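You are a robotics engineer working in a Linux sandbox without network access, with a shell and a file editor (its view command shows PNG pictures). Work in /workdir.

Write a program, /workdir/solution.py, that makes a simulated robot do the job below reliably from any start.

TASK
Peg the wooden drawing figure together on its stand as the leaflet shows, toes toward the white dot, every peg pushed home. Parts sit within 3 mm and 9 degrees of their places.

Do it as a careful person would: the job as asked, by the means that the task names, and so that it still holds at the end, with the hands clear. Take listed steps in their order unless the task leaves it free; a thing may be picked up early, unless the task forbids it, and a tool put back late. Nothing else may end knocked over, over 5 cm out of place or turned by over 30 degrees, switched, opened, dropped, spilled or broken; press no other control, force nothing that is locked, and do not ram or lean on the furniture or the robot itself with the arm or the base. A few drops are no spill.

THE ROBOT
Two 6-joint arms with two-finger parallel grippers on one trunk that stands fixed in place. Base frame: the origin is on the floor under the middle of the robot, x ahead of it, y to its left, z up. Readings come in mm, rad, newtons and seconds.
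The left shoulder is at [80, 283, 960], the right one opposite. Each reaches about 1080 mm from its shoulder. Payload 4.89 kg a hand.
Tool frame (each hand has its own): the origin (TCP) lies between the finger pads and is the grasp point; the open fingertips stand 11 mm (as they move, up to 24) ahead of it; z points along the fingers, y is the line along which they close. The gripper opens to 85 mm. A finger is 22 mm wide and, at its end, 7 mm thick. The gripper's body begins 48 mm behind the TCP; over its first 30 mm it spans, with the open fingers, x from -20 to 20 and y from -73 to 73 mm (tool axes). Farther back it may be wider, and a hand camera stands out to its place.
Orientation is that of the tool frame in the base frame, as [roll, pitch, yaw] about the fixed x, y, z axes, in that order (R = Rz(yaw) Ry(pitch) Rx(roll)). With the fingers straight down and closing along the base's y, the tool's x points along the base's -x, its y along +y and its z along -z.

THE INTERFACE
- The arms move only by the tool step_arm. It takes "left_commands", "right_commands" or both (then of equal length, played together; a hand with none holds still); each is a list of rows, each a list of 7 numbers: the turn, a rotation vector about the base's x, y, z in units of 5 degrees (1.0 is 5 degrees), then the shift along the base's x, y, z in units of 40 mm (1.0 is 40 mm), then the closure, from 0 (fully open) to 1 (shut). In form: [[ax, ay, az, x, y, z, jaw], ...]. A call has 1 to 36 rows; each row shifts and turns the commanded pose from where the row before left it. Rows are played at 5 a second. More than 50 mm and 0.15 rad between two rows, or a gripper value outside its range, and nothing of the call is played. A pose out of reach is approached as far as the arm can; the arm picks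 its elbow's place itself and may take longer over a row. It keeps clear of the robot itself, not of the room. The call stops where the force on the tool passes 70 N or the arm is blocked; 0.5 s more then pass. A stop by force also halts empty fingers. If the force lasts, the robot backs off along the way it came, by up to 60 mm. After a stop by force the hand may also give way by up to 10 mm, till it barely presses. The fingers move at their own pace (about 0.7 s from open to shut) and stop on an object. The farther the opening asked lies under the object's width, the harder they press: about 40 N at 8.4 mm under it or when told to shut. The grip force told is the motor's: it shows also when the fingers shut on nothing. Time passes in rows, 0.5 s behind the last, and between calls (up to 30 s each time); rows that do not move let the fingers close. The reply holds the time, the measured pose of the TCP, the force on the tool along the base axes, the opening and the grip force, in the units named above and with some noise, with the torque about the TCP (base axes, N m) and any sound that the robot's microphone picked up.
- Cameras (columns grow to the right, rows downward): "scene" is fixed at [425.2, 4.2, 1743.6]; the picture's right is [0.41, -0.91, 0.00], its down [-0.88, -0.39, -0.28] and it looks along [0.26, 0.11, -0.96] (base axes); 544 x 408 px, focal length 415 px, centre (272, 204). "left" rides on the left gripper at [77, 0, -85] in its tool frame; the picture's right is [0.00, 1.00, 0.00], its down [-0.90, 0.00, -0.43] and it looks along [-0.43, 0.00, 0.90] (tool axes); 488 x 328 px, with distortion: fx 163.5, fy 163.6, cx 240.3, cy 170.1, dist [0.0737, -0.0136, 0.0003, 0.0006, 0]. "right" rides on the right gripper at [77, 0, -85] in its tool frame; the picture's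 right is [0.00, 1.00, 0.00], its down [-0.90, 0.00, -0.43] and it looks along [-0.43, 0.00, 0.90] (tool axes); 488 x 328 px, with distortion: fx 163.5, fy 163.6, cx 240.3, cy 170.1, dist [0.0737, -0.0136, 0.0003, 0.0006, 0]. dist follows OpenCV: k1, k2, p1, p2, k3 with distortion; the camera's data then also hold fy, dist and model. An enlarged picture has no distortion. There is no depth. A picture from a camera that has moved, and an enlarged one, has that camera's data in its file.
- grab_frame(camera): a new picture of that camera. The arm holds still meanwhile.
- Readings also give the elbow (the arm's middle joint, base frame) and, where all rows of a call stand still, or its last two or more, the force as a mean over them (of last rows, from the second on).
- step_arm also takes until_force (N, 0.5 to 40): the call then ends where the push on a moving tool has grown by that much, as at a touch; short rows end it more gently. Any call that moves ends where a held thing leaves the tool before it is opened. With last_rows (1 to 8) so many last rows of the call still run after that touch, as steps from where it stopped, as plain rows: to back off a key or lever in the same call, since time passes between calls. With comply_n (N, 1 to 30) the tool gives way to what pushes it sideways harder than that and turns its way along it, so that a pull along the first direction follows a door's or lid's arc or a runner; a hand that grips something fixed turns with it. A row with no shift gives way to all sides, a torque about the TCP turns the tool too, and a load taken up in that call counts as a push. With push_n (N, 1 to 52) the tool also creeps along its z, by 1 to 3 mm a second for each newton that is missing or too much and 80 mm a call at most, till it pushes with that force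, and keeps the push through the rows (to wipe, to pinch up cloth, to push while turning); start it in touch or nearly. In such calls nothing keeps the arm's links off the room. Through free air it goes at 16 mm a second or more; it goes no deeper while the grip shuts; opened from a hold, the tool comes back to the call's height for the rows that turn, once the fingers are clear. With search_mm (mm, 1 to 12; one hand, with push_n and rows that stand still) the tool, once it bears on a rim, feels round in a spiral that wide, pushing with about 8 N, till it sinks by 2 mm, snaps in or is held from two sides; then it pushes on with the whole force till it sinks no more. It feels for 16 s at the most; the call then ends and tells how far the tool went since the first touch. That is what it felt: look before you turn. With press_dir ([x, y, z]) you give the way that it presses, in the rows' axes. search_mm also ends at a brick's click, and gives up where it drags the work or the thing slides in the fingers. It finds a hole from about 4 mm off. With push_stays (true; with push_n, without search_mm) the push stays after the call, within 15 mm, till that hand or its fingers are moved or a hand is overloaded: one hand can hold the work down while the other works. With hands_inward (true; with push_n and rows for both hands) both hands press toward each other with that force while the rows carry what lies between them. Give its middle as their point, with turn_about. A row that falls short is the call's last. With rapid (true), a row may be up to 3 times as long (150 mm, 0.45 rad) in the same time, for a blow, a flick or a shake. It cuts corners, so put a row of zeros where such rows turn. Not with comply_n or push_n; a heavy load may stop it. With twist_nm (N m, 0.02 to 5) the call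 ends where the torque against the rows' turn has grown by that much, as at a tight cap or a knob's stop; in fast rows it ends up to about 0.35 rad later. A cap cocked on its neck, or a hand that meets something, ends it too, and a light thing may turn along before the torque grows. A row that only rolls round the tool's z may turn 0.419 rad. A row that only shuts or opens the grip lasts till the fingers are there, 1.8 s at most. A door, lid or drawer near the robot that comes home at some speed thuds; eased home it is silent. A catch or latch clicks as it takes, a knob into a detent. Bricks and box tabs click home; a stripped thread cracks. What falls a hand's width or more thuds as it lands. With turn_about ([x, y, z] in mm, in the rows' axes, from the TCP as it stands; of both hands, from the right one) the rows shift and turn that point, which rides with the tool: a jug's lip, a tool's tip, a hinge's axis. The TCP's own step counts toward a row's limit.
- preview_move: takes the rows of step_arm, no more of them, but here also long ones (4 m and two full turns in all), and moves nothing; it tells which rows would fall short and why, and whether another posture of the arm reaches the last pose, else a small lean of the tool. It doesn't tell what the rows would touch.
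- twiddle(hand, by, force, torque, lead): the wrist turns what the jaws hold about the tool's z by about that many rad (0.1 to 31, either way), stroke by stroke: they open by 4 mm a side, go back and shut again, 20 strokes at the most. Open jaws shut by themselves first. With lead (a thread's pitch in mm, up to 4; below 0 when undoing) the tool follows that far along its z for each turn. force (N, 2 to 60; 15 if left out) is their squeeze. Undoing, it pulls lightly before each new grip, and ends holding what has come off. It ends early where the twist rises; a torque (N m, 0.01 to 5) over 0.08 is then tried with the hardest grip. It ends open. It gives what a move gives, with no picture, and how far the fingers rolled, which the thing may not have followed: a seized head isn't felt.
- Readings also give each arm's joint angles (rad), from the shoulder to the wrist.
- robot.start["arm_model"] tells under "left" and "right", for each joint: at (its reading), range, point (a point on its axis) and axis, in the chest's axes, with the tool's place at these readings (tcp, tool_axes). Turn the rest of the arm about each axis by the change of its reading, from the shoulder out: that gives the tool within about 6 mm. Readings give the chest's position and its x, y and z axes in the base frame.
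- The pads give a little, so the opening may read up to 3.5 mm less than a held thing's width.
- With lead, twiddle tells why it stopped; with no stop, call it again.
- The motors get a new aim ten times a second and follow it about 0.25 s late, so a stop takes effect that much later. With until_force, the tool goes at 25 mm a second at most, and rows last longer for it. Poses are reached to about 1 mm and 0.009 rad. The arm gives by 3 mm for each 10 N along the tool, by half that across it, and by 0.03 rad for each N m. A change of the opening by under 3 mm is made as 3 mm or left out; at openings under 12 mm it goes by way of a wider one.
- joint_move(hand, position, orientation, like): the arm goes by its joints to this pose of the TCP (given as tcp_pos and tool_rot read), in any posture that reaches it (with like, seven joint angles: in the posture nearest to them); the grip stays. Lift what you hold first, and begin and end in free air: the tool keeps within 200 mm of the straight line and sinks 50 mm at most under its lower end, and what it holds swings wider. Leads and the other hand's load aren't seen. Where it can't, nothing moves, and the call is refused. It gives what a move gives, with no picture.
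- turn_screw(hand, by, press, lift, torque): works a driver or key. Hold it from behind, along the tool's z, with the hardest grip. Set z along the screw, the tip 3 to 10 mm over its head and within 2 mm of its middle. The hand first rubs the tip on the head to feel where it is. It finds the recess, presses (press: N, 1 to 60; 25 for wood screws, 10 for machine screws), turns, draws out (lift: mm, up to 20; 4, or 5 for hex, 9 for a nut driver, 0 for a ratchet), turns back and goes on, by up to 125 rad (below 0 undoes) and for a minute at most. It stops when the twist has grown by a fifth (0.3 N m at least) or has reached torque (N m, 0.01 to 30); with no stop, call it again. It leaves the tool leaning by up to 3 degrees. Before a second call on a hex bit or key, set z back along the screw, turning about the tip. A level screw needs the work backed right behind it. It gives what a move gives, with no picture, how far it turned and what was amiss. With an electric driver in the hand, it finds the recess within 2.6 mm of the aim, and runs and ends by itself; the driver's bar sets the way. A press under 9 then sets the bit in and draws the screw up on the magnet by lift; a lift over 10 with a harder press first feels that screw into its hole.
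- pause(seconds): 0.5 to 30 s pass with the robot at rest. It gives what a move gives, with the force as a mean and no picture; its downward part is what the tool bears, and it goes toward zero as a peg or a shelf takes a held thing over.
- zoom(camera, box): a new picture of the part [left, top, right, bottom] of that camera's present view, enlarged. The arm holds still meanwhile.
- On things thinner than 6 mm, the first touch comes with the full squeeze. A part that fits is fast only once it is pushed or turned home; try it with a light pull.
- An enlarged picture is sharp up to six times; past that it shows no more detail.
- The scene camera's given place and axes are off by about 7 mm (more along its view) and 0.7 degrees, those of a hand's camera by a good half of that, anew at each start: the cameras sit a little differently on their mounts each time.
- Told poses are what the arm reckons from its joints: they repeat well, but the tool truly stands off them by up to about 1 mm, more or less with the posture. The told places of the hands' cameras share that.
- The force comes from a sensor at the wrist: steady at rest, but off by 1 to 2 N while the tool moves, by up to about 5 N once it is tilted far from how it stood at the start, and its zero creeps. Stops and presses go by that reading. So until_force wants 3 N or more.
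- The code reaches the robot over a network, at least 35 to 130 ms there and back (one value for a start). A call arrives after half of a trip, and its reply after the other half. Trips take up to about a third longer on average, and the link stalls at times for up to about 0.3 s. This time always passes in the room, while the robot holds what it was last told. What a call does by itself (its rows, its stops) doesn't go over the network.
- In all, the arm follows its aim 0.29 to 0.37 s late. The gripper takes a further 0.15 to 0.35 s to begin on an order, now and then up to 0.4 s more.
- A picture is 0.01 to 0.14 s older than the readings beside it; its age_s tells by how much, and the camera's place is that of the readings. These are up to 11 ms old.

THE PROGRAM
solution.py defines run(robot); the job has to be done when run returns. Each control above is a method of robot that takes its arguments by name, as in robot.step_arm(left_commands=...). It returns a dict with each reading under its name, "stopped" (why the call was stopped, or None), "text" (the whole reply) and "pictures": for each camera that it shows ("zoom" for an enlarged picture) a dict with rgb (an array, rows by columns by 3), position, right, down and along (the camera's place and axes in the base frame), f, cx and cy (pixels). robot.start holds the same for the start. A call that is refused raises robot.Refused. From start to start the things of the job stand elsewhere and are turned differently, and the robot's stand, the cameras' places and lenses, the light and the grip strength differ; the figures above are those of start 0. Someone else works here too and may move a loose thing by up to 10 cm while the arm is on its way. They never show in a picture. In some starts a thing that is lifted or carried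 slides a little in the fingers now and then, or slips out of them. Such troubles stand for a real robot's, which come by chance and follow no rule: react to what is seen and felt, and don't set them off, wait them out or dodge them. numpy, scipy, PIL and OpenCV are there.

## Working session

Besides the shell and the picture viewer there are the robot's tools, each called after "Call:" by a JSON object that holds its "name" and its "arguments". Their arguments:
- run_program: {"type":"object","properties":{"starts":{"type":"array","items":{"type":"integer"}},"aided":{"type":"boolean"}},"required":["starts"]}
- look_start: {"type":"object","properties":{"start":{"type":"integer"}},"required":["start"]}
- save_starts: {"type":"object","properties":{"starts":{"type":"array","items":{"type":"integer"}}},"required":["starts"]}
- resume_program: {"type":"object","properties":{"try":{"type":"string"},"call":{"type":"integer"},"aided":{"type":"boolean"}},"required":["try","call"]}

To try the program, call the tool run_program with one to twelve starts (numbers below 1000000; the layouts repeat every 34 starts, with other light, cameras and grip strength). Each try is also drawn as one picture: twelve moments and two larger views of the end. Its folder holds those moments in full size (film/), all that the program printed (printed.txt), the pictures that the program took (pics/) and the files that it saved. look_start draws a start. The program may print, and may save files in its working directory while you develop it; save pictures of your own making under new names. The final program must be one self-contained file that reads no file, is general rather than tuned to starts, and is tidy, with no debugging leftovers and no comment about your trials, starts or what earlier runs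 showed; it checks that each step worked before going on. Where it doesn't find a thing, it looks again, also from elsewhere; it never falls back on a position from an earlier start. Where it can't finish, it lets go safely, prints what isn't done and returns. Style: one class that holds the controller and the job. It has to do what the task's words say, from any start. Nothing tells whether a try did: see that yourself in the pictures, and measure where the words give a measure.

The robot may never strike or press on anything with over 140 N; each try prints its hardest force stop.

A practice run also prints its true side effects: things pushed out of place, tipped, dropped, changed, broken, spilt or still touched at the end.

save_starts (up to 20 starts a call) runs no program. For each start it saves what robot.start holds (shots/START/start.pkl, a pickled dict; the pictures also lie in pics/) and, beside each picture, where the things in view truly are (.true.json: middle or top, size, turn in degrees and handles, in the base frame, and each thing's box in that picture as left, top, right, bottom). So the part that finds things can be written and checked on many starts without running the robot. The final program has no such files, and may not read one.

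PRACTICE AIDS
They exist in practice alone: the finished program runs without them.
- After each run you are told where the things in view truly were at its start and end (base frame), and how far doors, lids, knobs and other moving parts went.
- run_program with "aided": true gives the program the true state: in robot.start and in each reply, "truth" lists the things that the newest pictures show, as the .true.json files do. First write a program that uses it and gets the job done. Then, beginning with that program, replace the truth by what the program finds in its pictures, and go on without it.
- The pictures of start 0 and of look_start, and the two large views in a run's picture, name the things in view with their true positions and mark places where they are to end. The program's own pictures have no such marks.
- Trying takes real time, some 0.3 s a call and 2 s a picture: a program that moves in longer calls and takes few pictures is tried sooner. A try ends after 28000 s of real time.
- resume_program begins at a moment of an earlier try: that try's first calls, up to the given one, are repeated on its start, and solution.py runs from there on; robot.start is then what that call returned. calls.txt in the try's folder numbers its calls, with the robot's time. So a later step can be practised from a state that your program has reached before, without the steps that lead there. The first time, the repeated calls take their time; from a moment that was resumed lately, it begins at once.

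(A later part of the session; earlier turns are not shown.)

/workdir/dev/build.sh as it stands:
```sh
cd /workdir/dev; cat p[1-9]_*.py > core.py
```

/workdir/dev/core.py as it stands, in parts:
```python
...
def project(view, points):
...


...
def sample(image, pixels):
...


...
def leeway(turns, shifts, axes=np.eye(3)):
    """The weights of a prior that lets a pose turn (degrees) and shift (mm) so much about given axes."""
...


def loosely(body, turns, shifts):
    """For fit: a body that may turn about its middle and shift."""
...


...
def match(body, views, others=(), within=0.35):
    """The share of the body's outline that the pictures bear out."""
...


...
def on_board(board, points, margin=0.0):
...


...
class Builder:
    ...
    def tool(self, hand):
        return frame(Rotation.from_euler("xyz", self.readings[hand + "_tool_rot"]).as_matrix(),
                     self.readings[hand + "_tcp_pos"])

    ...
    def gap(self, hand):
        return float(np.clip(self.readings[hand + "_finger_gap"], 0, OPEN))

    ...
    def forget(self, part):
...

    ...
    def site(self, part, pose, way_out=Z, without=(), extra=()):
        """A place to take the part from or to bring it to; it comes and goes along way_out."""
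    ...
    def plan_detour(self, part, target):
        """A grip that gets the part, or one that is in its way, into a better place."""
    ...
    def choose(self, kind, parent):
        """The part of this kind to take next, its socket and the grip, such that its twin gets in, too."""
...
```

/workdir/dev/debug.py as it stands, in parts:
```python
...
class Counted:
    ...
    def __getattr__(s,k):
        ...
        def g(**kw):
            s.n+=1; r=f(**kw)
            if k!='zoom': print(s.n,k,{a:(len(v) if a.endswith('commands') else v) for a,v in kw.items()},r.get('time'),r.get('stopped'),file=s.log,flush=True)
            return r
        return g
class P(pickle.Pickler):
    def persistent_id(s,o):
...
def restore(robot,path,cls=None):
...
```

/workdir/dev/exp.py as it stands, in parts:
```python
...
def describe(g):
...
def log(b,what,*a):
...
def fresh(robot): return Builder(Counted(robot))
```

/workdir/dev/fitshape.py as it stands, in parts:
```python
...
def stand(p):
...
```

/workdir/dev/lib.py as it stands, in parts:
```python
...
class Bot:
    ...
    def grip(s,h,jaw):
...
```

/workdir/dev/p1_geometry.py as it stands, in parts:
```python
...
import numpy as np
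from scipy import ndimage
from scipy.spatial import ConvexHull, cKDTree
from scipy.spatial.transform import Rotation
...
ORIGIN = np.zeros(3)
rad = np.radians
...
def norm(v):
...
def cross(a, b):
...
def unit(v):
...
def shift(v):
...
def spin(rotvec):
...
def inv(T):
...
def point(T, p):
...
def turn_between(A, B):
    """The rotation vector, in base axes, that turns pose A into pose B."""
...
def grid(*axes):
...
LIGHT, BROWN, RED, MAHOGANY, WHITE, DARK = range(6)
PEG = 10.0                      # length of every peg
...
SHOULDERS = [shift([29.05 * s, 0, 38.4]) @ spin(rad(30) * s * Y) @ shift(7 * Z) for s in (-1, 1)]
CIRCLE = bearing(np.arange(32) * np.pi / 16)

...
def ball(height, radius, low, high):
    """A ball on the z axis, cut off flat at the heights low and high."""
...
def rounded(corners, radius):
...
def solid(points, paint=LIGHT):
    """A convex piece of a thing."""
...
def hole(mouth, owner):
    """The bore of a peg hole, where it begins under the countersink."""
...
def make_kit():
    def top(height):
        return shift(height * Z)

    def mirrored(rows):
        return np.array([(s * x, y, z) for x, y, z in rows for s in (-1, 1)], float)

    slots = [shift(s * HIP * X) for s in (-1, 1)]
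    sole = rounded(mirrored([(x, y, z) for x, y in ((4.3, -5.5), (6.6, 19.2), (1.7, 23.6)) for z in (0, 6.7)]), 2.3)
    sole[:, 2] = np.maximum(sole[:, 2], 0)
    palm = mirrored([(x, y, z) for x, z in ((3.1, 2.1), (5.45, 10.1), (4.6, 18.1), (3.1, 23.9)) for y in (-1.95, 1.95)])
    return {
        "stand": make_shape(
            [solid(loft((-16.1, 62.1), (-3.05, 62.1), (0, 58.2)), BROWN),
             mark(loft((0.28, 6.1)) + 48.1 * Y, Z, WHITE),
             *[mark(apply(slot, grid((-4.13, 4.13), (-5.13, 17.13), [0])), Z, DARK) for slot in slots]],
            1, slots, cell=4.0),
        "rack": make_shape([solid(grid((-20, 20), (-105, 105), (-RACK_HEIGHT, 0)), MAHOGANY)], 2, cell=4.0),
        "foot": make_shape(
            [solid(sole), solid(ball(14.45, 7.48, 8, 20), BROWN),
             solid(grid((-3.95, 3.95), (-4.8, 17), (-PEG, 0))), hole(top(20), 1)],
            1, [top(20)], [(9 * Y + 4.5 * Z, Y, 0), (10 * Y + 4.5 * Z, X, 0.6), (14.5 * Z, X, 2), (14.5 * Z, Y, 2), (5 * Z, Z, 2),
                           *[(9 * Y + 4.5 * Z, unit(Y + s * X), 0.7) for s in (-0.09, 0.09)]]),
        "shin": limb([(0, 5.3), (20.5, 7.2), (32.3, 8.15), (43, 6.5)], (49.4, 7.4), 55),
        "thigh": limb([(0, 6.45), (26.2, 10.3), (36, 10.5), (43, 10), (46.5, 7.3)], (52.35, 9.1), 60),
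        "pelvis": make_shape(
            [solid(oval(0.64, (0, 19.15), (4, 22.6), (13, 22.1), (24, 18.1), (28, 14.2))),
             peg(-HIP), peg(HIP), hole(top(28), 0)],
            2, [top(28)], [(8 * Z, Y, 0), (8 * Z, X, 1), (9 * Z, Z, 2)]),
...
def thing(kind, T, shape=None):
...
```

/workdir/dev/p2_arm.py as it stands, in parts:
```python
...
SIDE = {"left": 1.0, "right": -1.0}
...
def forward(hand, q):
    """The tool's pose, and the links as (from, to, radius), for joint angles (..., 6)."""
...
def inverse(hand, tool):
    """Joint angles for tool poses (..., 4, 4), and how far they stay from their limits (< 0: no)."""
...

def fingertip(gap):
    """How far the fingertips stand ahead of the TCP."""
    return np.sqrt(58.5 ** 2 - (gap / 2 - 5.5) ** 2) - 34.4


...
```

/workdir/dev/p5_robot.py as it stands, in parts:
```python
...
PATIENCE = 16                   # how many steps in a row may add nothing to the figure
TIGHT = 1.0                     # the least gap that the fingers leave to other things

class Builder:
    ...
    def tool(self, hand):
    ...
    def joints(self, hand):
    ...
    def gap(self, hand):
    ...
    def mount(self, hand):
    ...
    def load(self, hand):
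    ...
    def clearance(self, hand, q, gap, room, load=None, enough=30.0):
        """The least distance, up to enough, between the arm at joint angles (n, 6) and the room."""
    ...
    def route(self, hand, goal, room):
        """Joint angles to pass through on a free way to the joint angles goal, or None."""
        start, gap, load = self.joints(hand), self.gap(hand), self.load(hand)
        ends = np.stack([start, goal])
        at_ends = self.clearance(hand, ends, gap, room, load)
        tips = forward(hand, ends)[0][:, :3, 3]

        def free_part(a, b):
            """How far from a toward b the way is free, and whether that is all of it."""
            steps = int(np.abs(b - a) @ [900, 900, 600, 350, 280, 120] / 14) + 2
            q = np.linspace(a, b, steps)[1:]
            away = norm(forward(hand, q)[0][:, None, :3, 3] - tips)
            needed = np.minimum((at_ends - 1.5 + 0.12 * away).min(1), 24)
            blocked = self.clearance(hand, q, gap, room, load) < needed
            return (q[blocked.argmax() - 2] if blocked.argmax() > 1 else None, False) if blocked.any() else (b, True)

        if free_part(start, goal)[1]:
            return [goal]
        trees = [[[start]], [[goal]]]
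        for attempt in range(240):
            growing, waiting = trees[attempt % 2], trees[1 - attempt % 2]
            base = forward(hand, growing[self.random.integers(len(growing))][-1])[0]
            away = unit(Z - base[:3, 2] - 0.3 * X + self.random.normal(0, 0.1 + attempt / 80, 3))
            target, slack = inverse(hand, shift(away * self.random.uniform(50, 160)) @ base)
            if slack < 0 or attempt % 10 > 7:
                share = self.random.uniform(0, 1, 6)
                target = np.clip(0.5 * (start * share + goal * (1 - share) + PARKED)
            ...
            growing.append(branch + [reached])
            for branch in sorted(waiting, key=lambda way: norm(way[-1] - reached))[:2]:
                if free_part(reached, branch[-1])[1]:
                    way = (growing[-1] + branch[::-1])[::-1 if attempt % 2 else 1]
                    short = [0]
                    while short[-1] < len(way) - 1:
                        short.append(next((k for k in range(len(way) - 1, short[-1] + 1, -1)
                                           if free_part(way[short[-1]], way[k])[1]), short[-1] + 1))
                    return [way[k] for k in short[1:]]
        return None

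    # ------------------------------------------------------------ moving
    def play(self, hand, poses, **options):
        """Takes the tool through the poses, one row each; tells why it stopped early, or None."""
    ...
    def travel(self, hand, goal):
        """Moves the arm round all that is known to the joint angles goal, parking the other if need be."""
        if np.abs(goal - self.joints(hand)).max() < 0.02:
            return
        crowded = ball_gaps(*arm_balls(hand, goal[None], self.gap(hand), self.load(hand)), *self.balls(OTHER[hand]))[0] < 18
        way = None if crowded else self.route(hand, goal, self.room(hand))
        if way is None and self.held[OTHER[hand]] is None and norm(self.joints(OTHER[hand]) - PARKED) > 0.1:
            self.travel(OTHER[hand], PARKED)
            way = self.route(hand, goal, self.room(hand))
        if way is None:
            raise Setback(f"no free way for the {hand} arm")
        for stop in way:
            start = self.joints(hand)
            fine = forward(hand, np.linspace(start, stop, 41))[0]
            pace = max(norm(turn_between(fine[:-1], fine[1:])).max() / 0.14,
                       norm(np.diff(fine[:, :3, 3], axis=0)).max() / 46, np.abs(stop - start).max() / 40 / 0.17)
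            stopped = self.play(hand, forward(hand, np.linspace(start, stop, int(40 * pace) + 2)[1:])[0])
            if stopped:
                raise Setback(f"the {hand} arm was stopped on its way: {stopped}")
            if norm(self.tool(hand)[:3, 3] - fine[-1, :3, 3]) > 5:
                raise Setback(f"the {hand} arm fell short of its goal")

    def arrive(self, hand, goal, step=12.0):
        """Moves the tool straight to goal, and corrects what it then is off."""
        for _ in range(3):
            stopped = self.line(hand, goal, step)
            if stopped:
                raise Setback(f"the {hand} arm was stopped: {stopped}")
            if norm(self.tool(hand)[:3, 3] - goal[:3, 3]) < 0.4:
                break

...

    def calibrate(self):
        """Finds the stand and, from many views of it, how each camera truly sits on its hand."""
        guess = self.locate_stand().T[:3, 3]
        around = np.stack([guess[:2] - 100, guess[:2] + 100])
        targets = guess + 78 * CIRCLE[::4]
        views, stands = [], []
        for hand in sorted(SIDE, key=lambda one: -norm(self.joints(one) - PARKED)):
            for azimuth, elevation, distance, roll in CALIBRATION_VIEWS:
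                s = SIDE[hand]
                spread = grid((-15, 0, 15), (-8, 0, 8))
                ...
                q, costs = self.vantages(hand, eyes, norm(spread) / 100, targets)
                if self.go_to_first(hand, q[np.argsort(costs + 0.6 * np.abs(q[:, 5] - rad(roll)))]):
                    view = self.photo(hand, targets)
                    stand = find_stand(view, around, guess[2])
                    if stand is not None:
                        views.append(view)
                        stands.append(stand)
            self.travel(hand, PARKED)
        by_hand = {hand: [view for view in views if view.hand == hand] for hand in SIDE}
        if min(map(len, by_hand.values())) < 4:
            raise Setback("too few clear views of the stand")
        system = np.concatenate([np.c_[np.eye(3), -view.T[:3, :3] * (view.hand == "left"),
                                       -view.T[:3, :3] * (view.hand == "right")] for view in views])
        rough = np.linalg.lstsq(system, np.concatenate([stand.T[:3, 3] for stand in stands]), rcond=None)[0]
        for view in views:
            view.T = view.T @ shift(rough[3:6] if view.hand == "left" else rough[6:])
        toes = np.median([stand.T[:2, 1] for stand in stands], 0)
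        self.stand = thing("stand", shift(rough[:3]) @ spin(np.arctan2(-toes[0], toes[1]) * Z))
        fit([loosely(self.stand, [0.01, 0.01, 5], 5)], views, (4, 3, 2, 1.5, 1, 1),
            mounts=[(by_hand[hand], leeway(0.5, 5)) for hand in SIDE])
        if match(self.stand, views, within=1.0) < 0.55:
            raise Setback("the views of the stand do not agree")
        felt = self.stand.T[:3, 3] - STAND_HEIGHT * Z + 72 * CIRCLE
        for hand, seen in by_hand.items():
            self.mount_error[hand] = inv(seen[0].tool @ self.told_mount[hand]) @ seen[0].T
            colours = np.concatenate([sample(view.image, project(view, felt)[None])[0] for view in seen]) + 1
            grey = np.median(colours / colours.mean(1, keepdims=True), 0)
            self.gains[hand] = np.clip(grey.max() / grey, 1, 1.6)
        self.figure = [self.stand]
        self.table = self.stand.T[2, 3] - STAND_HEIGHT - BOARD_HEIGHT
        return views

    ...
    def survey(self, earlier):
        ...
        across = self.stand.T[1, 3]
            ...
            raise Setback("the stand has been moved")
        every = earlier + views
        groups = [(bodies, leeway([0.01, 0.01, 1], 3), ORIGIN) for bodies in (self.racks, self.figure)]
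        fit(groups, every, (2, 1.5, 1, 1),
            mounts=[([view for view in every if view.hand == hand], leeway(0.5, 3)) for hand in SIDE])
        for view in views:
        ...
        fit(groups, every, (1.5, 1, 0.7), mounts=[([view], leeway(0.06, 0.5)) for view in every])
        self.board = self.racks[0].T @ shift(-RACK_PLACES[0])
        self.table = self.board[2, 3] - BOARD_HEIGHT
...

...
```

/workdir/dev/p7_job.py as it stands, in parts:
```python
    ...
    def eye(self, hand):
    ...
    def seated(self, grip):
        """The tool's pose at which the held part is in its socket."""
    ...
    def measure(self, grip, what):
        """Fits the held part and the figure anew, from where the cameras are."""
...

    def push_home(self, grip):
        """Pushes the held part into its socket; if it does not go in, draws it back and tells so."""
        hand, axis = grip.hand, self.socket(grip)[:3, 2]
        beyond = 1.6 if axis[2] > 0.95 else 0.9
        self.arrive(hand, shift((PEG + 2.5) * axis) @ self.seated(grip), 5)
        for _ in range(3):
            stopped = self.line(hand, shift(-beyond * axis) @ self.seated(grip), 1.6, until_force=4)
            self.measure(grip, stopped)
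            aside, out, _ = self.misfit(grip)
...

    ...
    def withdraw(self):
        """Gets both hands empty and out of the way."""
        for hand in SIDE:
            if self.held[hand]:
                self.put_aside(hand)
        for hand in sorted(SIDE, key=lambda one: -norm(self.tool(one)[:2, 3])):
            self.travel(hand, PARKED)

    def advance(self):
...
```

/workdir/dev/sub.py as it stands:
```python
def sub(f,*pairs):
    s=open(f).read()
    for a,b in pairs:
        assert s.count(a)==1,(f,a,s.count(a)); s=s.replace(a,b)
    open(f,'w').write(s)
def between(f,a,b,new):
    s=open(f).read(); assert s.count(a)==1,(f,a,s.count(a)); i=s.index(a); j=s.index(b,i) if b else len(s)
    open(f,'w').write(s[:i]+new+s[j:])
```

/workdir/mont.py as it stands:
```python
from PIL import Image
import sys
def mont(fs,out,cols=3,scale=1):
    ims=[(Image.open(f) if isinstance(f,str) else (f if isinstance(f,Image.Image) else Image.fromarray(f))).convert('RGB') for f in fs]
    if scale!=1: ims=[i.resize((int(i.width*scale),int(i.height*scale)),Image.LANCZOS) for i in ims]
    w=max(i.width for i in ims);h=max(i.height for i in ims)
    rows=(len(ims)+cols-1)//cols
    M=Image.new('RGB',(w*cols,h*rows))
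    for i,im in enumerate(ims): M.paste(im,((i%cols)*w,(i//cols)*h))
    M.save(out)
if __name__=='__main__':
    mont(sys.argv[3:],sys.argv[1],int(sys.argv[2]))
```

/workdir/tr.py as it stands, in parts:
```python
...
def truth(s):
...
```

```bash
cd /workdir/dev; python - <<'E'
from sub import *
sub('p1_geometry.py',
("""    sole = rounded(mirrored([(x, y, z) for x, y in ((4.3, -5.5), (6.6, 19.2), (1.7, 23.6)) for z in (0, 6.7)]), 2.3)
""","""    sole = mirrored([(x, y, z) for x, y in ((4.65, -5.75), (6.8, 19.4), (1.75, 23.95)) for z in (0, 7.05)])
    sole = rounded(sole, 1.8)
"""),
("""            [solid(sole), solid(ball(14.45, 7.48, 8, 20), BROWN),
             solid(grid((-3.95, 3.95), (-4.8, 17), (-PEG, 0))), hole(top(20), 1)],""",
"""            [solid(sole), solid(ball(14.2, 7.55, 8, 20), BROWN), solid(np.r_[TENON, TENON - PEG * Z]),
             hole(top(20), 1)],"""),
("""CIRCLE = bearing""","""TENON = grid((-3.95, 3.95), (-4.85, 16.95), [0])     # the corners of a foot's square peg, under its sole
CIRCLE = bearing"""))

# calibration
between('p5_robot.py',"""        by_hand = {hand: [view for view in views if view.hand == hand] for hand in SIDE}
        if min(""","""        felt = self.stand""","""        if min(sum(view.hand == hand for view in views) for hand in SIDE) < 4:
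            raise Setback("too few clear views of the stand")
        system = np.concatenate([np.c_[np.eye(3), -view.T[:3, :3] * (view.hand == "left"),
                                       -view.T[:3, :3] * (view.hand == "right")] for view in views])
        rough = np.linalg.lstsq(system, np.concatenate([stand.T[:3, 3] for stand in stands]), rcond=None)[0]
        for hand, error in zip(SIDE, (rough[3:6], rough[6:])):
            self.mount_error[hand] = self.mount_error[hand] @ shift(error)
        toes = np.median([stand.T[:2, 1] for stand in stands], 0)
        self.stand = thing("stand", shift(rough[:3]) @ spin(np.arctan2(-toes[0], toes[1]) * Z))
        self.fit_mounts([loosely(self.stand, [0.01, 0.01, 5], 5)], views, (5, 4, 3, 2, 1.5, 1, 1), 0.7)
        if match(self.stand, views, within=0.7) < 0.55:
            raise Setback("the views of the stand do not agree")
""")
sub('p5_robot.py',("""        for hand, seen in by_hand.items():
            self.mount_error[hand] = inv(seen[0].tool @ self.told_mount[hand]) @ seen[0].T
            colours = np.concatenate([sample(view.image, project(view, felt)[None])[0] for view in seen]) + 1
            grey = np.median(colours / colours.mean(1, keepdims=True), 0)
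            self.gains[hand] = np.clip(grey.max() / grey, 1, 1.6)
""","""        for hand in SIDE:
            colours = np.concatenate([sample(view.image, project(view, felt)[None])[0] + 1
                                      for view in views if view.hand == hand])
            grey = np.median(colours / colours.mean(1, keepdims=True), 0) / self.gains[hand]
            self.gains[hand] = np.clip(grey.max() / grey, 1, 1.6)
"""),
("""    def calibrate(self):
""","""    def fit_mounts(self, groups, views, reaches, play):
        \"\"\"Fits the groups, and the cameras on their hands, to views that may each be off by play mm more.\"\"\"
        for view in views:
            view.T = view.tool @ self.mount(view.hand)
        shared = [([view for view in views if view.hand == hand], leeway(0.5, 5)) for hand in SIDE]
        changes = fit(groups, views, reaches, mounts=shared + [([view], leeway(0.1 * play, play)) for view in views])
        for hand, change in zip(SIDE, changes):
            self.mount_error[hand] = self.mount_error[hand] @ change

    def calibrate(self):
"""))
between('p5_robot.py',"""        every = earlier + views
""","""        self.board = self.racks[0]""","""        groups = [(bodies, leeway([0.01, 0.01, 1], 3), ORIGIN) for bodies in (self.racks, self.figure)]
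        self.fit_mounts(groups, earlier + views, (3, 2, 1.5, 1, 1, 0.7), 0.5)
""")

# low carry
sub('p1_geometry.py',("from scipy import ndimage\n","from scipy import ndimage, sparse\n"))
sub('p5_robot.py',("""TIGHT = 1.0 ""","""STRIDE = 16.0                   # the mesh of the lattice in which the way of a held part is sought
TIGHT = 1.0 """),
("""        \"\"\"Joint angles to pass through on a free way to the joint angles goal, or None.\"\"\"
""","""        \"\"\"The legs, as the tool's poses row by row, of a free way to the joint angles goal; or None.\"\"\"
"""),
("""            return [goal]
""","""            return [sweep(hand, start, goal)]
"""),
("""                    return [way[k] for k in short[1:]]
        return None
""","""                    return [sweep(hand, way[a], way[b]) for a, b in zip(short, short[1:])]
        return None

    def low_route(self, hand, goal, room):
        \"\"\"As route, but so that the held part stays low and over the board, where a fall does least harm.\"\"\"
        part, seat = self.held[hand]
        start, centre = self.joints(hand), point(seat, part.shape.centre)
        a, b = point(forward(hand, np.stack([start, goal]))[0], centre)
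        count = int(max(norm((b - a)[:2]) / STRIDE, np.abs(goal - start).max() / 0.1)) + 2
        rise = round((b - a)[2] / STRIDE)
        nodes = grid(range(count), range(-3, 4), range(min(rise, 0), max(rise, 0) + 9))
        ends = [norm(nodes).argmin(), norm(nodes - [count - 1, 0, rise]).argmin()]
        share = nodes[:, :1] / (count - 1)
        places = a + share * (b - a - rise * STRIDE * Z) + STRIDE * nodes[:, 1:] @ [unit(cross(Z, b - a)), Z]
        turned = forward(hand, start + share * (goal - start))[0]
        q, slack = inverse(hand, shift(places - point(turned, centre)) @ turned)
        gaps = self.clearance(hand, q, self.gap(hand), room, self.load(hand), 20.0)
        needed = np.minimum((gaps[ends] - 1.5 + 0.12 * norm(places[:, None] - places[ends])).min(1), 18)
        free = (gaps > needed) & (slack > 0)
        i, j = cKDTree(nodes).query_pairs(1.8, output_type="ndarray").T
        lengths = norm(nodes[i] - nodes[j])
        keep = free[i] & free[j] & (np.abs(q[i] - q[j]).max(1) < 0.25) & ((lengths < 1.1) | (gaps[i] + gaps[j] > 26))
        risks = 1 + (places[:, 2] - self.table) / 30 + 5 * ~on_board(self.board, places, -50)
        graph = sparse.csr_matrix(((lengths * (risks[i] + risks[j]))[keep], (i[keep], j[keep])), (len(nodes),) * 2)
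        onward = sparse.csgraph.dijkstra(graph, False, ends[1], return_predecessors=True)[1]
        way = [ends[0]]
        while onward[way[-1]] >= 0:
            way.append(onward[way[-1]])
        if way[-1] != ends[1]:
            return self.route(hand, goal, room)
        return [np.concatenate([sweep(hand, q[a], q[b], 0.45) for a, b in zip(way, way[1:])])]
"""),
("""        way = None if crowded else self.route(hand, goal, self.room(hand))
""","""        route = self.low_route if self.held[hand] else self.route
        way = None if crowded else route(hand, goal, self.room(hand))
"""),
("""            way = self.route(hand, goal, self.room(hand))
        if way is None:""","""            way = route(hand, goal, self.room(hand))
        if way is None:"""))
between('p5_robot.py',"""        for stop in way:
""","""    def arrive(""","""        for leg in way:
            stopped = self.play(hand, leg)
            if stopped:
                raise Setback(f"the {hand} arm was stopped on its way: {stopped}")
            if norm(self.tool(hand)[:3, 3] - leg[-1, :3, 3]) > 5:
                raise Setback(f"the {hand} arm fell short of its goal")

""")
sub('p2_arm.py',("""def fingertip(gap):""","""def sweep(hand, start, stop, speed=1.0):
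    \"\"\"The tool's poses, row by row, as the joints turn evenly from start to stop at that share of the full speed.\"\"\"
    fine = forward(hand, np.linspace(start, stop, 41))[0]
    pace = max(norm(turn_between(fine[:-1], fine[1:])).max() / 0.14,
               norm(np.diff(fine[:, :3, 3], axis=0)).max() / 46, np.abs(stop - start).max() / 40 / 0.17)
    return forward(hand, np.linspace(start, stop, int(40 * pace / speed) + 2)[1:])[0]


def fingertip(gap):"""))

# corner-first entry
sub('p7_job.py',("""    def push_home(self, grip):
""","""    def hook_in(self, grip):
        \"\"\"Starts a foot's square peg into its sharp-edged slot.

        A corner dips in first and is drawn into the slot's corner, which sets the loose stand true to it;
        the foot is then righted against these two walls.
        \"\"\"
        hand, socket, room = grip.hand, self.socket(grip), self.room(without=[self.stand])
        # How much of the roll and of the pitch is left, how far toward the slot's corner, and how high.
        stages = np.array([(1, 1, -1.6, 4), (1, 1, -1.6, 0), (1, 1, 1, 0), (0, 1, 1.4, 0), (0, 0, 1.8, -0.3),
                           (0, 0, 1.8, -3)])
        rows = np.concatenate([np.linspace(a, b, 6)[1:] for a, b in zip(stages, stages[1:])])
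        options = []
        for corner, steepness in itertools.product(TENON, (1, 0.6)):
            toward = np.sign(corner)
            tilts = steepness * rows[:, :2] @ [rad(11) * toward[0] * Y, -rad(7) * toward[1] * X]
            poses = socket @ shift(corner + rows[:, 2:] @ [toward, Z]) @ spin(tilts) @ shift((PEG - 1.4) * Z - corner)
            poses = poses @ inv(self.held[hand][1])
            q, slack = inverse(hand, poses)
            gaps = self.clearance(hand, q, self.gap(hand), room, self.load(hand)[self.above_peg(hand)])
            options.append((min(gaps.min(), 150 * slack.min(), 4 * steepness) + 0.3 * (toward[1] < 0), len(options), poses, toward))
        _, _, poses, toward = max(options)
        self.arrive(hand, poses[0], 3)
        self.play(hand, poses[1:])
        for body in self.figure:
            body.T = shift(socket[:3, :3] @ toward * 1.6) @ body.T
        self.measure(grip, "hook")

    def push_home(self, grip):
"""),
("""        self.arrive(hand, shift((PEG + 2.5) * axis) @ self.seated(grip), 5)
""","""        self.arrive(hand, shift((PEG + 2.5) * axis) @ self.seated(grip), 5)
        if grip.part.kind == "foot":
            self.hook_in(grip)
"""))
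E
grep -n "def load" -A6 p5_robot.py
```

```text
58:    def load(self, hand):
59-        if self.held[hand] is None:
60-            return None
61-        part, seat = self.held[hand]
62-        return apply(seat, thinned(part.shape.skin, 7))
63-
64-    def balls(self, hand):
```

```bash
cd /workdir/dev; python - <<'E'
from sub import *
sub('p7_job.py',("self.socket(grip), self.room(without=[self.stand])","self.socket(grip), self.room(grip.hand)"),
("""            gaps = self.clearance(hand, q, self.gap(hand), room, self.load(hand)[self.above_peg(hand)])
            options.append((min(gaps.min(), 150 * slack.min(), 4 * steepness) + 0.3 * (toward[1] < 0), len(options), poses, toward))
        _, _, poses, toward = max(options)
        self.arrive(hand, poses[0], 3)
""","""            ease = min(self.clearance(hand, q, self.gap(hand), room).min(), 150 * slack.min(), 2 * steepness)
            options.append((ease + 0.3 * (toward[1] < 0), len(options), poses, toward))
        ease, _, poses, toward = max(options)
        self.log("hook", [round(o[0], 1) for o in options])
        if ease < 0:
            return
        self.arrive(hand, poses[0], 3)
"""))
sub('debug.py',("""            return r
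        return g
""","""            if r.get('truth'): s.track(r['truth'])
            return r
        return g
    def track(s,truth):
        things=truth['things'] if isinstance(truth,dict) else truth
        known=s.__dict__.setdefault('known',[]); fresh=[]; used=[]
        for t in things:
            k=[u for u in known if u['name']==t['name'] and norm(np.subtract(u['centre'],t['centre']))<2.5 and not any(u is w for w in used)]
            (used.append(k[0]) if k else fresh.append(t))
        for t in fresh:
            k=sorted([u for u in known if u['name']==t['name'] and not any(u is w for w in used)],key=lambda u:norm(np.subtract(u['centre'],t['centre'])))
            twin=any(w in t['name'] for w in('foot','shin','thigh','arm','hand')) and sum(u['name']==t['name'] for u in known)<2
            if k and not (twin and norm(np.subtract(k[0]['centre'],t['centre']))>120):
                print(s.n,t['name'],k[0]['centre'],'->',t['centre'],'tilt',t['tilt'],'yaw',t['yaw'],file=open('truth.log','a')); k[0].update(t); used.append(k[0])
            else: known.append(dict(t)); used.append(known[-1]); print(s.n,'NEW',t['name'],t['centre'],file=open('truth.log','a'))
"""))
E
cd ..; sh dev/build.sh; cat solution.py; cat dev/t_plan.py | head -40
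```

```text
import sys; sys.path.insert(0,'/workdir/dev')
from exp import *
def run(robot):
    fresh(robot).work()
from data import *
def offline(s):
    if os.path.exists(f'runs/011_start{s}'):
        b=restore(None,f'runs/011_start{s}/ck_survey.pkl')
        b.furniture,b.clutter=find_clutter([unpack(v) for v in pickle.load(open(f'runs/011_start{s}/survey.pkl','rb'))['views']],b.board); return b
    b=restore(None,'runs/011_start1/ck_survey.pkl')
    D=adjusted(s); b.board,b.racks,b.stand=D.board,D.racks,D.stand; b.figure=[b.stand]
    b.furniture,b.clutter=find_clutter(D.views,D.board)
    b.loose=[thing(k,T) for k,T,m in pickle.load(open(f'pics/found{s}.pkl','rb'))[1]]
    return b
def tilt(T): return int(np.degrees(np.arccos(np.clip(T[2,2],-1,1))))
def describe(g):
    H=g.hold; lean=np.degrees(np.arccos(np.clip(-H.tool[2,2],-1,1))); c=point(inv(H.tool),H.contact)
    return f'{g.part.kind[:5]}:{g.hand[0]}{lean:.0f}/w{H.width:.0f}/d{fingertip(H.width)-c[2]:.0f}/x{c[0]:.0f}={g.cost:.1f}'
if __name__=='__main__':
  for s in map(int,sys.argv[1:]):
    b=offline(s); t=time.time(); out=[]
    for kind,n,parent in STEPS:
        for _ in range(n):
            for k in range(5):
                g=b.choose(kind,parent)
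                if np.isfinite(g.cost): break
                d=b.plan_detour(g.part,g.site)
                if d is None: out.append(f'STUCK {kind} t{tilt(g.part.T)} {middle(g.part).round()}'); break
                out.append(f'[{describe(d)} t{tilt(d.part.T)}>{tilt(d.target)}]'); d.part.T=d.target
            if np.isfinite(g.cost) and (g.cost>4.5 or s==1): out.append(describe(g))
            b.loose=[p for p in b.loose if p is not g.part]; g.part.T=g.socket; b.figure.append(g.part)
    print(s,f'{time.time()-t:.0f}s',*out,flush=True)
```

```bash
cd /workdir/dev; cat > t_low.py <<'E'
from exp import *
import glob
def put(b,hand,T,gap):
    b.readings[hand+'_tcp_pos']=T[:3,3]; b.readings[hand+'_tool_rot']=Rotation.from_matrix(T[:3,:3]).as_euler('xyz'); b.readings[hand+'_finger_gap']=gap
def test(b,g):
    hand,part=g.hand,g.part; part.T=g.source; b.forget(part); seat=inv(g.hold.tool); b.held[hand]=(part,seat)
    put(b,OTHER[hand],forward(OTHER[hand],PARKED)[0],40); put(b,hand,shift(LIFT*Z)@part.T@g.hold.tool,g.hold.width)
    room=b.room(); q,slack=inverse(hand,shift(np.outer([45,32,LIFT],g.site.way_out))@g.target@inv(seat))
    roomy=(slack>.05)&(b.clearance(hand,q,b.gap(hand),room,b.load(hand))>8); goal=q[roomy.argmax() if roomy.any() else -1]
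    out=[]
    for f in (b.low_route,b.route):
        fell=[]; r=b.route; b.route=lambda *a:(fell.append(1),r(*a))[1]
        t=time.time(); way=f(hand,goal,b.room(hand)); del b.route
        if way is None: out.append('NONE'); continue
        P_=np.concatenate(way); h=point(P_@seat,part.shape.centre)[:,2]-b.board[2,3]
        c=b.clearance(hand,inverse(hand,P_)[0],b.gap(hand),room,b.load(hand)).min()
        out.append(f'{"FELL " if fell else ""}{time.time()-t:.1f}s n{len(P_)} h{h[0]:.0f}/{np.median(h):.0f}/{h.max():.0f}/{h[-1]:.0f} c{c:.0f}')
    print('  ',describe(g),*out,sep=' | ',flush=True); b.held[hand]=None
for s in map(int,sys.argv[1:]):
    b=restore(None,sorted(glob.glob(f'/workdir/runs/019_start{s}/ck_*.pkl'),key=lambda f:int(f.split('_')[-1][:-4]))[0]); print(s)
    for kind,n,parent in STEPS:
        for _ in range(n):
            for k in range(5):
                g=b.choose(kind,parent)
                if np.isfinite(g.cost): break
                d=b.plan_detour(g.part,g.site); test(b,d); d.part.T=d.target; b.loose.append(d.part)
            test(b,g); g.part.T=g.socket; b.figure.append(g.part)
E
python t_low.py 6
```

```text
6
   | foot at[880 275 753] t0>0 l0/w15/d5/x-0=3.7 | 0.6s n56 h36/53/70/70 c14 | 0.1s n22 h80/120/168/70 c30
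   | foot at[690 99 753] t0>0 l0/w33/d6/x-0=3.1 | 0.5s n62 h36/37/70/70 c18 | 0.1s n25 h71/92/107/70 c21
   | shin at[926 -213 777] t0>0 r15/w16/d17/x-0=0.8 | 0.9s n90 h60/77/113/113 c9 | 0.0s n31 h61/82/113/113 c10
   | shin at[734 412 777] t0>0 l0/w16/d10/x-0=1.0 | 0.4s n42 h68/66/113/113 c11 | 0.1s n12 h64/89/113/113 c11
   | thigh at[890 411 747] t85>88 l90/w70/d5/x-6=7.1 | 0.6s n30 h30/47/89/55 c15 | 0.1s n13 h46/105/169/55 c30
   | thigh at[711 79 748] t88>0 l75/w21/d4/x3=2.1 | 1.0s n58 h30/46/171/171 c18 | 0.1s n29 h62/138/171/171 c30
   | thigh at[697 -202 747] t85>88 r90/w70/d5/x-6=6.1 | 0.5s n37 h30/43/55/55 c7 | 0.1s n12 h63/91/131/55 c18
   | thigh at[691 79 748] t88>0 l30/w21/d5/x-7=2.1 | 0.5s n39 h30/80/146/146 c4 | 0.3s n22 h57/104/240/146 c4
   | pelvis at[735 214 760] t0>0 l0/w29/d5/x0=2.7 | 0.8s n40 h42/103/212/212 c17 | 0.1s n18 h81/210/214/212 c30
   | waist at[882 -134 756] t0>0 l30/w23/d5/x-0=2.1 | 0.5s n36 h39/110/237/237 c17 | 0.1s n14 h55/183/292/237 c28
   | chest at[965 -30 772] t0>0 r53/w29/d19/x1=1.8 | 0.7s n26 h63/155/271/271 c19 | 0.1s n10 h93/256/342/271 c30
   | neck at[966 87 753] t0>0 l45/w13/d5/x7=2.0 | 0.5s n37 h44/229/296/296 c17 | 0.7s n34 h73/152/416/296 c27
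   | head at[663 165 764] t0>0 l15/w26/d11/x0=1.0 | 0.8s n42 h47/140/321/321 c19 | 0.1s n20 h82/264/381/321 c30
   | beret at[896 210 753] t0>0 l15/w35/d5/x-0=1.4 | 0.5s n33 h44/204/340/340 c18 | 0.5s n42 h63/212/340/340 c30
   | upper arm at[752 139 767] t0>29 l0/w15/d7/x-0=1.3 | 0.4s n32 h49/118/302/302 c18 | 0.2s n14 h91/283/385/302 c27
   | upper arm at[679 -252 767] t0>30 r15/w15/d13/x0=1.4 | 0.7s n47 h49/79/302/302 c19 | 0.0s n13 h61/161/302/302 c23
   | forearm at[990 -266 754] t0>30 r15/w12/d10/x-1=1.9 | 0.7s n40 h42/133/335/335 c16 | 0.0s n10 h68/204/335/335 c30
   | forearm at[893 460 763] t0>29 l0/w12/d10/x-0=1.4 | 1.0s n73 h46/46/335/335 c18 | 0.1s n27 h77/209/335/335 c30
   | hand at[735 334 761] t0>29 l0/w8/d8/x0=1.4 | 0.4s n32 h51/178/361/361 c17 | 0.1s n9 h86/218/361/361 c30
   | hand at[831 -214 761] t0>30 r15/w8/d8/x1=1.6 | 1.0s n76 h43/43/361/361 c9 | 0.1s n28 h85/225/361/361 c26
```

```bash
cd /workdir
rm -f STOP; free -m | head -2; df -h /workdir | tail -1
```

```text
               total        used        free      shared  buff/cache   available
Mem:            3984         364        3494          13         361        3620
/dev/vda        252G  4.0G   78G   5% /
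```

Call:
{"name": "run_program", "arguments": {"starts": [1,6,7,17,3,9], "aided": true}}

```text
start 1: the program ran to its end; ended at 1883 s after 1684 calls; force stops 0; side effects: none; picture: runs/020_start1/film.png
truly, at the start (base frame, mm): figure stand middle [689.0, 54.0, 748.0], turned 131.0 degrees; wooden foot middle [738.0, 262.0, 753.0], turned -171.0 degrees; wooden shin middle [690.0, 363.0, 772.0], turned -90.0 degrees; wooden thigh middle [630.0, 386.0, 747.0], turned 177.0 degrees; wooden foot middle [611.0, -172.0, 753.0], turned -17.0 degrees; wooden shin middle [879.0, -263.0, 772.0], turned -90.0 degrees; wooden thigh middle [750.0, -377.0, 739.0], turned 44.0 degrees; wooden pelvis middle [823.0, 155.0, 757.0], turned -136.0 degrees; waist ball middle [913.0, -300.0, 752.0], turned -115.0 degrees; wooden chest middle [879.0, -107.0, 769.0], turned -90.0 degrees; wooden neck middle [897.0, 125.0, 750.0], turned -40.0 degrees; wooden head middle [883.0, 19.0, 758.0], turned 3.0 degrees; red beret middle [829.0, 279.0, 749.0], turned -165.0 degrees; wooden upper arm middle [674.0, 166.0, 764.0], turned 134.0 degrees; wooden forearm middle [614.0, 348.0, 760.0], turned -71.0 degrees; wooden hand middle [690.0, 285.0, 758.0], turned -90.0 degrees
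truly, at the end (base frame, mm): figure stand middle [690.0, 51.0, 748.0], turned 132.0 degrees; wooden foot middle [705.0, 47.0, 763.0], turned 132.0 degrees; wooden shin middle [682.0, 60.0, 801.0], turned -141.0 degrees; wooden thigh middle [682.0, 60.0, 858.0], turned 41.0 degrees; wooden foot middle [688.0, 66.0, 763.0], turned 132.0 degrees; wooden shin middle [698.0, 41.0, 801.0], turned -146.0 degrees; wooden thigh middle [698.0, 41.0, 858.0], turned 124.0 degrees; wooden pelvis middle [690.0, 50.0, 902.0], turned 131.0 degrees; waist ball middle [690.0, 50.0, 925.0], turned -170.0 degrees; wooden chest middle [690.0, 51.0, 958.0], turned -48.0 degrees; wooden neck middle [690.0, 50.0, 985.0], turned 89.0 degrees; wooden head middle [690.0, 50.0, 1007.0], turned 53.0 degrees; red beret middle [690.0, 51.0, 1028.0], turned -156.0 degrees; wooden upper arm middle [662.0, 82.0, 997.0], turned -49.0 degrees; wooden forearm middle [647.0, 98.0, 1029.0], turned -116.0 degrees; wooden hand middle [744.0, -10.0, 1054.0], turned -48.0 degrees
Not done: hand (no hand was found).

start 6: the program ran to its end; ended at 2392 s after 2053 calls; force stops 0; side effects: none; picture: runs/020_start6/film.png
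truly, at the start (base frame, mm): figure stand middle [851.0, 99.0, 748.0], turned -90.0 degrees; wooden foot middle [883.0, 276.0, 753.0], turned 125.0 degrees; wooden shin middle [735.0, 412.0, 772.0], turned -90.0 degrees; wooden thigh middle [890.0, 405.0, 747.0], turned 177.0 degrees; wooden foot middle [694.0, 98.0, 753.0], turned 93.0 degrees; wooden shin middle [927.0, -214.0, 772.0], turned -90.0 degrees; wooden thigh middle [696.0, -197.0, 747.0], turned 6.0 degrees; wooden pelvis middle [736.0, 213.0, 757.0], turned 166.0 degrees; waist ball middle [882.0, -135.0, 752.0], turned -44.0 degrees; wooden chest middle [965.0, -30.0, 767.0], turned 85.0 degrees; wooden neck middle [967.0, 87.0, 750.0], turned -12.0 degrees; wooden head middle [664.0, 165.0, 758.0], turned -109.0 degrees; red beret middle [897.0, 209.0, 749.0], turned -46.0 degrees; wooden upper arm middle [753.0, 139.0, 764.0], turned 145.0 degrees; wooden forearm middle [894.0, 459.0, 760.0], turned 169.0 degrees; wooden hand middle [735.0, 334.0, 758.0], turned -90.0 degrees
truly, at the end (base frame, mm): figure stand middle [854.0, 111.0, 748.0], turned -87.0 degrees; wooden foot middle [845.0, 123.0, 763.0], turned -86.0 degrees; wooden shin middle [855.0, 98.0, 801.0], turned 1.0 degrees; wooden thigh middle [855.0, 98.0, 858.0], turned 78.0 degrees; wooden foot middle [846.0, 98.0, 763.0], turned -88.0 degrees; wooden shin middle [854.0, 123.0, 801.0], turned -119.0 degrees; wooden thigh middle [854.0, 123.0, 858.0], turned 4.0 degrees; wooden pelvis middle [854.0, 111.0, 902.0], turned -88.0 degrees; waist ball middle [854.0, 111.0, 925.0], turned -109.0 degrees; wooden chest middle [854.0, 111.0, 958.0], turned 93.0 degrees; wooden neck middle [855.0, 110.0, 985.0], turned 61.0 degrees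; wooden head middle [855.0, 111.0, 1007.0], turned 8.0 degrees; red beret middle [854.0, 111.0, 1028.0], turned 71.0 degrees; wooden upper arm middle [852.0, 152.0, 997.0], turned -176.0 degrees; wooden forearm middle [851.0, 174.0, 1029.0], turned -65.0 degrees; wooden hand middle [850.0, 191.0, 1054.0], turned 90.0 degrees
Not done: hand (no hand was found).

start 7: the program ran to its end; ended at 2062 s after 1809 calls; force stops 0; side effects: none; picture: runs/020_start7/film.png
truly, at the start (base frame, mm): figure stand middle [838.0, 152.0, 748.0], turned 148.0 degrees; wooden foot middle [729.0, 324.0, 753.0], turned -159.0 degrees; wooden shin middle [690.0, 413.0, 772.0], turned -90.0 degrees; wooden thigh middle [946.0, 374.0, 765.0], turned 57.0 degrees; wooden foot middle [589.0, 110.0, 738.0], turned 90.0 degrees; wooden shin middle [880.0, -213.0, 772.0], turned -90.0 degrees; wooden thigh middle [737.0, -258.0, 747.0], turned 155.0 degrees; wooden pelvis middle [716.0, 218.0, 757.0], turned 92.0 degrees; waist ball middle [900.0, -270.0, 752.0], turned 147.0 degrees; wooden chest middle [694.0, 34.0, 767.0], turned 156.0 degrees; wooden neck middle [671.0, 157.0, 750.0], turned -132.0 degrees; wooden head middle [822.0, -2.0, 758.0], turned 174.0 degrees; red beret middle [921.0, 285.0, 748.0], turned -72.0 degrees; wooden upper arm middle [663.0, 204.0, 764.0], turned -86.0 degrees; wooden forearm middle [633.0, 224.0, 760.0], turned -97.0 degrees; wooden hand middle [690.0, 335.0, 758.0], turned -90.0 degrees
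truly, at the end (base frame, mm): figure stand middle [838.0, 149.0, 748.0], turned 148.0 degrees; wooden foot middle [832.0, 163.0, 763.0], turned 148.0 degrees; wooden shin middle [827.0, 156.0, 801.0], turned -121.0 degrees; wooden thigh middle [848.0, 142.0, 858.0], turned 10.0 degrees; wooden foot middle [853.0, 150.0, 763.0], turned 148.0 degrees; wooden shin middle [848.0, 142.0, 801.0], turned -156.0 degrees; wooden thigh middle [827.0, 156.0, 858.0], turned 72.0 degrees; wooden pelvis middle [838.0, 149.0, 902.0], turned 148.0 degrees; waist ball middle [838.0, 149.0, 925.0], turned 85.0 degrees; wooden chest middle [837.0, 149.0, 958.0], turned 147.0 degrees; wooden neck middle [837.0, 149.0, 985.0], turned 23.0 degrees; wooden head middle [838.0, 149.0, 1007.0], turned 170.0 degrees; red beret middle [838.0, 149.0, 1028.0], turned -7.0 degrees; wooden upper arm middle [802.0, 171.0, 997.0], turned 32.0 degrees; wooden forearm middle [784.0, 183.0, 1029.0], turned -122.0 degrees; wooden hand middle [768.0, 193.0, 1053.0], turned 148.0 degrees
Not done: hand (no hand was found).

start 17: the program ran to its end; ended at 1692 s after 1729 calls; force stops 0; side effects: figure arm on the floor; picture: runs/020_start17/film.png
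truly, at the start (base frame, mm): figure stand middle [882.0, 134.0, 748.0], turned -9.0 degrees; wooden foot middle [765.0, 133.0, 753.0], turned -179.0 degrees; wooden shin middle [740.0, 413.0, 772.0], turned -90.0 degrees; wooden thigh middle [698.0, 407.0, 747.0], turned -25.0 degrees; wooden foot middle [969.0, 16.0, 753.0], turned -114.0 degrees; wooden shin middle [930.0, -213.0, 772.0], turned -90.0 degrees; wooden thigh middle [933.0, -275.0, 747.0], turned 32.0 degrees; wooden pelvis middle [743.0, 76.0, 757.0], turned 61.0 degrees; waist ball middle [779.0, -178.0, 752.0], turned 32.0 degrees; wooden chest middle [746.0, 5.0, 767.0], turned -8.0 degrees; wooden neck middle [791.0, 230.0, 750.0], turned 117.0 degrees; wooden head middle [908.0, 19.0, 758.0], turned -25.0 degrees; red beret middle [872.0, 338.0, 749.0], turned 7.0 degrees; wooden upper arm middle [763.0, 252.0, 764.0], turned 129.0 degrees; wooden forearm middle [676.0, 314.0, 760.0], turned 3.0 degrees; wooden hand middle [740.0, 335.0, 758.0], turned -90.0 degrees
truly, at the end (base frame, mm): figure stand middle [884.0, 136.0, 748.0], turned -9.0 degrees; wooden foot middle [895.0, 126.0, 763.0], turned -8.0 degrees; wooden shin middle [872.0, 138.0, 801.0], turned -96.0 degrees; wooden thigh middle [896.0, 134.0, 858.0], turned 111.0 degrees; wooden foot middle [870.0, 129.0, 763.0], turned -8.0 degrees; wooden shin middle [896.0, 134.0, 801.0], turned -81.0 degrees; wooden thigh middle [872.0, 138.0, 858.0], turned 64.0 degrees; wooden pelvis middle [884.0, 136.0, 902.0], turned -8.0 degrees; waist ball middle [884.0, 136.0, 925.0], turned 25.0 degrees; wooden chest middle [884.0, 136.0, 958.0], turned -9.0 degrees; wooden neck middle [884.0, 136.0, 985.0], turned -99.0 degrees;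 wooden head middle [884.0, 136.0, 1007.0], turned 6.0 degrees; red beret middle [884.0, 136.0, 1028.0], turned 7.0 degrees; wooden upper arm middle [292.0, 565.0, 7.0], turned 121.0 degrees; wooden forearm middle [676.0, 314.0, 760.0], turned 3.0 degrees; wooden hand middle [740.0, 335.0, 758.0], turned -90.0 degrees
Not done: upper arm, forearm, forearm, hand, hand (no upper arm was found).

start 3: the program ran to its end; ended at 1841 s after 1411 calls; force stops 0; side effects: none; picture: runs/020_start3/film.png
truly, at the start (base frame, mm): figure stand middle [883.0, 24.0, 748.0], turned 18.0 degrees; wooden foot middle [738.0, 31.0, 753.0], turned 160.0 degrees; wooden shin middle [740.0, 313.0, 772.0], turned -90.0 degrees; wooden thigh middle [679.0, 293.0, 747.0], turned -65.0 degrees; wooden foot middle [660.0, 135.0, 753.0], turned -100.0 degrees; wooden shin middle [930.0, -313.0, 772.0], turned -90.0 degrees; wooden thigh middle [692.0, -253.0, 747.0], turned -21.0 degrees; wooden pelvis middle [755.0, 114.0, 757.0], turned -4.0 degrees; waist ball middle [705.0, -426.0, 744.0], turned -69.0 degrees; wooden chest middle [741.0, -94.0, 767.0], turned 99.0 degrees; wooden neck middle [954.0, 210.0, 750.0], turned -167.0 degrees; wooden head middle [686.0, -65.0, 758.0], turned -23.0 degrees; red beret middle [889.0, 226.0, 748.0], turned -62.0 degrees; wooden upper arm middle [974.0, 158.0, 745.0], turned -89.0 degrees; wooden forearm middle [814.0, 350.0, 760.0], turned -52.0 degrees; wooden hand middle [740.0, 235.0, 758.0], turned -90.0 degrees
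truly, at the end (base frame, mm): figure stand middle [878.0, 24.0, 748.0], turned 18.0 degrees; wooden foot middle [892.0, 20.0, 763.0], turned 18.0 degrees; wooden shin middle [866.0, 20.0, 801.0], turned 107.0 degrees; wooden thigh middle [889.0, 28.0, 858.0], turned 178.0 degrees; wooden foot middle [869.0, 12.0, 763.0], turned 18.0 degrees; wooden shin middle [889.0, 28.0, 801.0], turned 4.0 degrees; wooden thigh middle [866.0, 20.0, 858.0], turned 110.0 degrees; wooden pelvis middle [878.0, 24.0, 902.0], turned -161.0 degrees; waist ball middle [878.0, 24.0, 925.0], turned 178.0 degrees; wooden chest middle [878.0, 24.0, 958.0], turned -162.0 degrees; wooden neck middle [878.0, 24.0, 985.0], turned -149.0 degrees; wooden head middle [878.0, 24.0, 1007.0], turned 85.0 degrees; red beret middle [878.0, 24.0, 1028.0], turned 134.0 degrees; wooden upper arm middle [917.0, 37.0, 997.0], turned -100.0 degrees; wooden forearm middle [818.0, 5.0, 1030.0], turned 97.0 degrees; wooden hand middle [955.0, 49.0, 1054.0], turned 24.0 degrees
The figure stands whole on its stand.

start 9: the program ran to its end; ended at 1807 s after 1461 calls; force stops 0; side effects: none; picture: runs/020_start9/film.png
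truly, at the start (base frame, mm): figure stand middle [805.0, 150.0, 748.0], turned -90.0 degrees; wooden foot middle [667.0, 170.0, 753.0], turned 43.0 degrees; wooden shin middle [690.0, 463.0, 772.0], turned -90.0 degrees; wooden thigh middle [918.0, 514.0, 747.0], turned -13.0 degrees; wooden foot middle [627.0, 259.0, 753.0], turned 59.0 degrees; wooden shin middle [880.0, -163.0, 772.0], turned -90.0 degrees; wooden thigh middle [628.0, -158.0, 747.0], turned -125.0 degrees; wooden pelvis middle [727.0, 397.0, 752.0], turned 93.0 degrees; waist ball middle [643.0, -218.0, 752.0], turned 30.0 degrees; wooden chest middle [880.0, 32.0, 767.0], turned 150.0 degrees; wooden neck middle [709.0, 271.0, 750.0], turned -142.0 degrees; wooden head middle [640.0, 46.0, 758.0], turned 135.0 degrees; red beret middle [830.0, 256.0, 749.0], turned 71.0 degrees; wooden upper arm middle [875.0, 244.0, 764.0], turned 119.0 degrees; wooden forearm middle [949.0, 447.0, 752.0], turned 35.0 degrees; wooden hand middle [690.0, 385.0, 758.0], turned -90.0 degrees
truly, at the end (base frame, mm): figure stand middle [810.0, 155.0, 748.0], turned -89.0 degrees; wooden foot middle [800.0, 167.0, 763.0], turned -89.0 degrees; wooden shin middle [810.0, 143.0, 801.0], turned -5.0 degrees; wooden thigh middle [809.0, 168.0, 858.0], turned 45.0 degrees; wooden foot middle [801.0, 142.0, 763.0], turned -88.0 degrees; wooden shin middle [809.0, 168.0, 801.0], turned -116.0 degrees; wooden thigh middle [810.0, 143.0, 858.0], turned 109.0 degrees; wooden pelvis middle [809.0, 155.0, 902.0], turned -89.0 degrees; waist ball middle [809.0, 155.0, 925.0], turned 105.0 degrees; wooden chest middle [810.0, 155.0, 958.0], turned -89.0 degrees; wooden neck middle [810.0, 155.0, 985.0], turned 17.0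 degrees; wooden head middle [810.0, 155.0, 1007.0], turned 48.0 degrees; red beret middle [809.0, 155.0, 1028.0], turned 79.0 degrees; wooden upper arm middle [809.0, 197.0, 997.0], turned 175.0 degrees; wooden forearm middle [808.0, 218.0, 1030.0], turned 150.0 degrees; wooden hand middle [808.0, 236.0, 1054.0], turned -89.0 degrees
The figure stands whole on its stand.
```

```bash
cd /workdir
for s in 1 6 7 17 3 9; do echo == $s; grep "SETB\|DETOUR\|miss\|gone" runs/020_start$s/log.txt | cut -c1-150 | sed 's/stand:.*//'; done
```

```text
== 1
577 t690   miss None 0.0 22.89
579 t694   SETBACK the right hand did not get hold of the waist
1262 t1534  inspect gone ['hand'] 
== 6
325 t329   SETBACK the foot does not go into its hole
486 t593   SETBACK the right arm was stopped on its way: stopped in row 17 (right hand): the held thing left 
512 t627  inspect gone [] 
630 t753   SETBACK the right arm fell short of its goal
682 t817 DETOUR thigh at[890 411 748] t85>88 l90/w70/d5/x-6=7.3
762 t937 DETOUR thigh at[697 -202 747] t85>88 r90/w70/d5/x-6=6.1
1303 t1706   SETBACK the forearm is not where it was
1643 t2056  inspect gone ['hand'] 
== 7
355 t328 DETOUR foot at[588 107 737] t90>0 l60/w33/d3/x5=8.4
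370 t381   miss None 0.0 33.0
372 t386   SETBACK the left hand did not get hold of the foot
420 t423 DETOUR foot at[594 112 737] t90>0 r30/w33/d4/x-6=5.3
1402 t1719  inspect gone ['hand'] 
== 17
183 t198   SETBACK the foot is not where it was
923 t1043   SETBACK the upper arm has slid too far in the fingers
== 3
286 t325   miss None 0.0 33.0
288 t329   SETBACK the left hand did not get hold of the foot
340 t370 DETOUR foot at[629 92 738] t90>0 r30/w33/d4/x-5=5.1
688 t845 DETOUR waist at[705 -426 739] t179>107 r120/w23/d3/x-7=4.2
738 t949   SETBACK the waist has slid too far in the fingers
1409 t1829  inspect gone [] 
== 9
580 t688 DETOUR pelvis at[724 397 752] t100>43 l98/w45/d3/x-2=4.3
1242 t1570   SETBACK the left arm was stopped on its way: stopped in row 36 (left hand): the held thing left th
1282 t1594  inspect gone [] 
1340 t1646 DETOUR hand at[804 259 745] t75>75 l82/w8/d5/x-0=3.7
1458 t1793  inspect gone [] 
```

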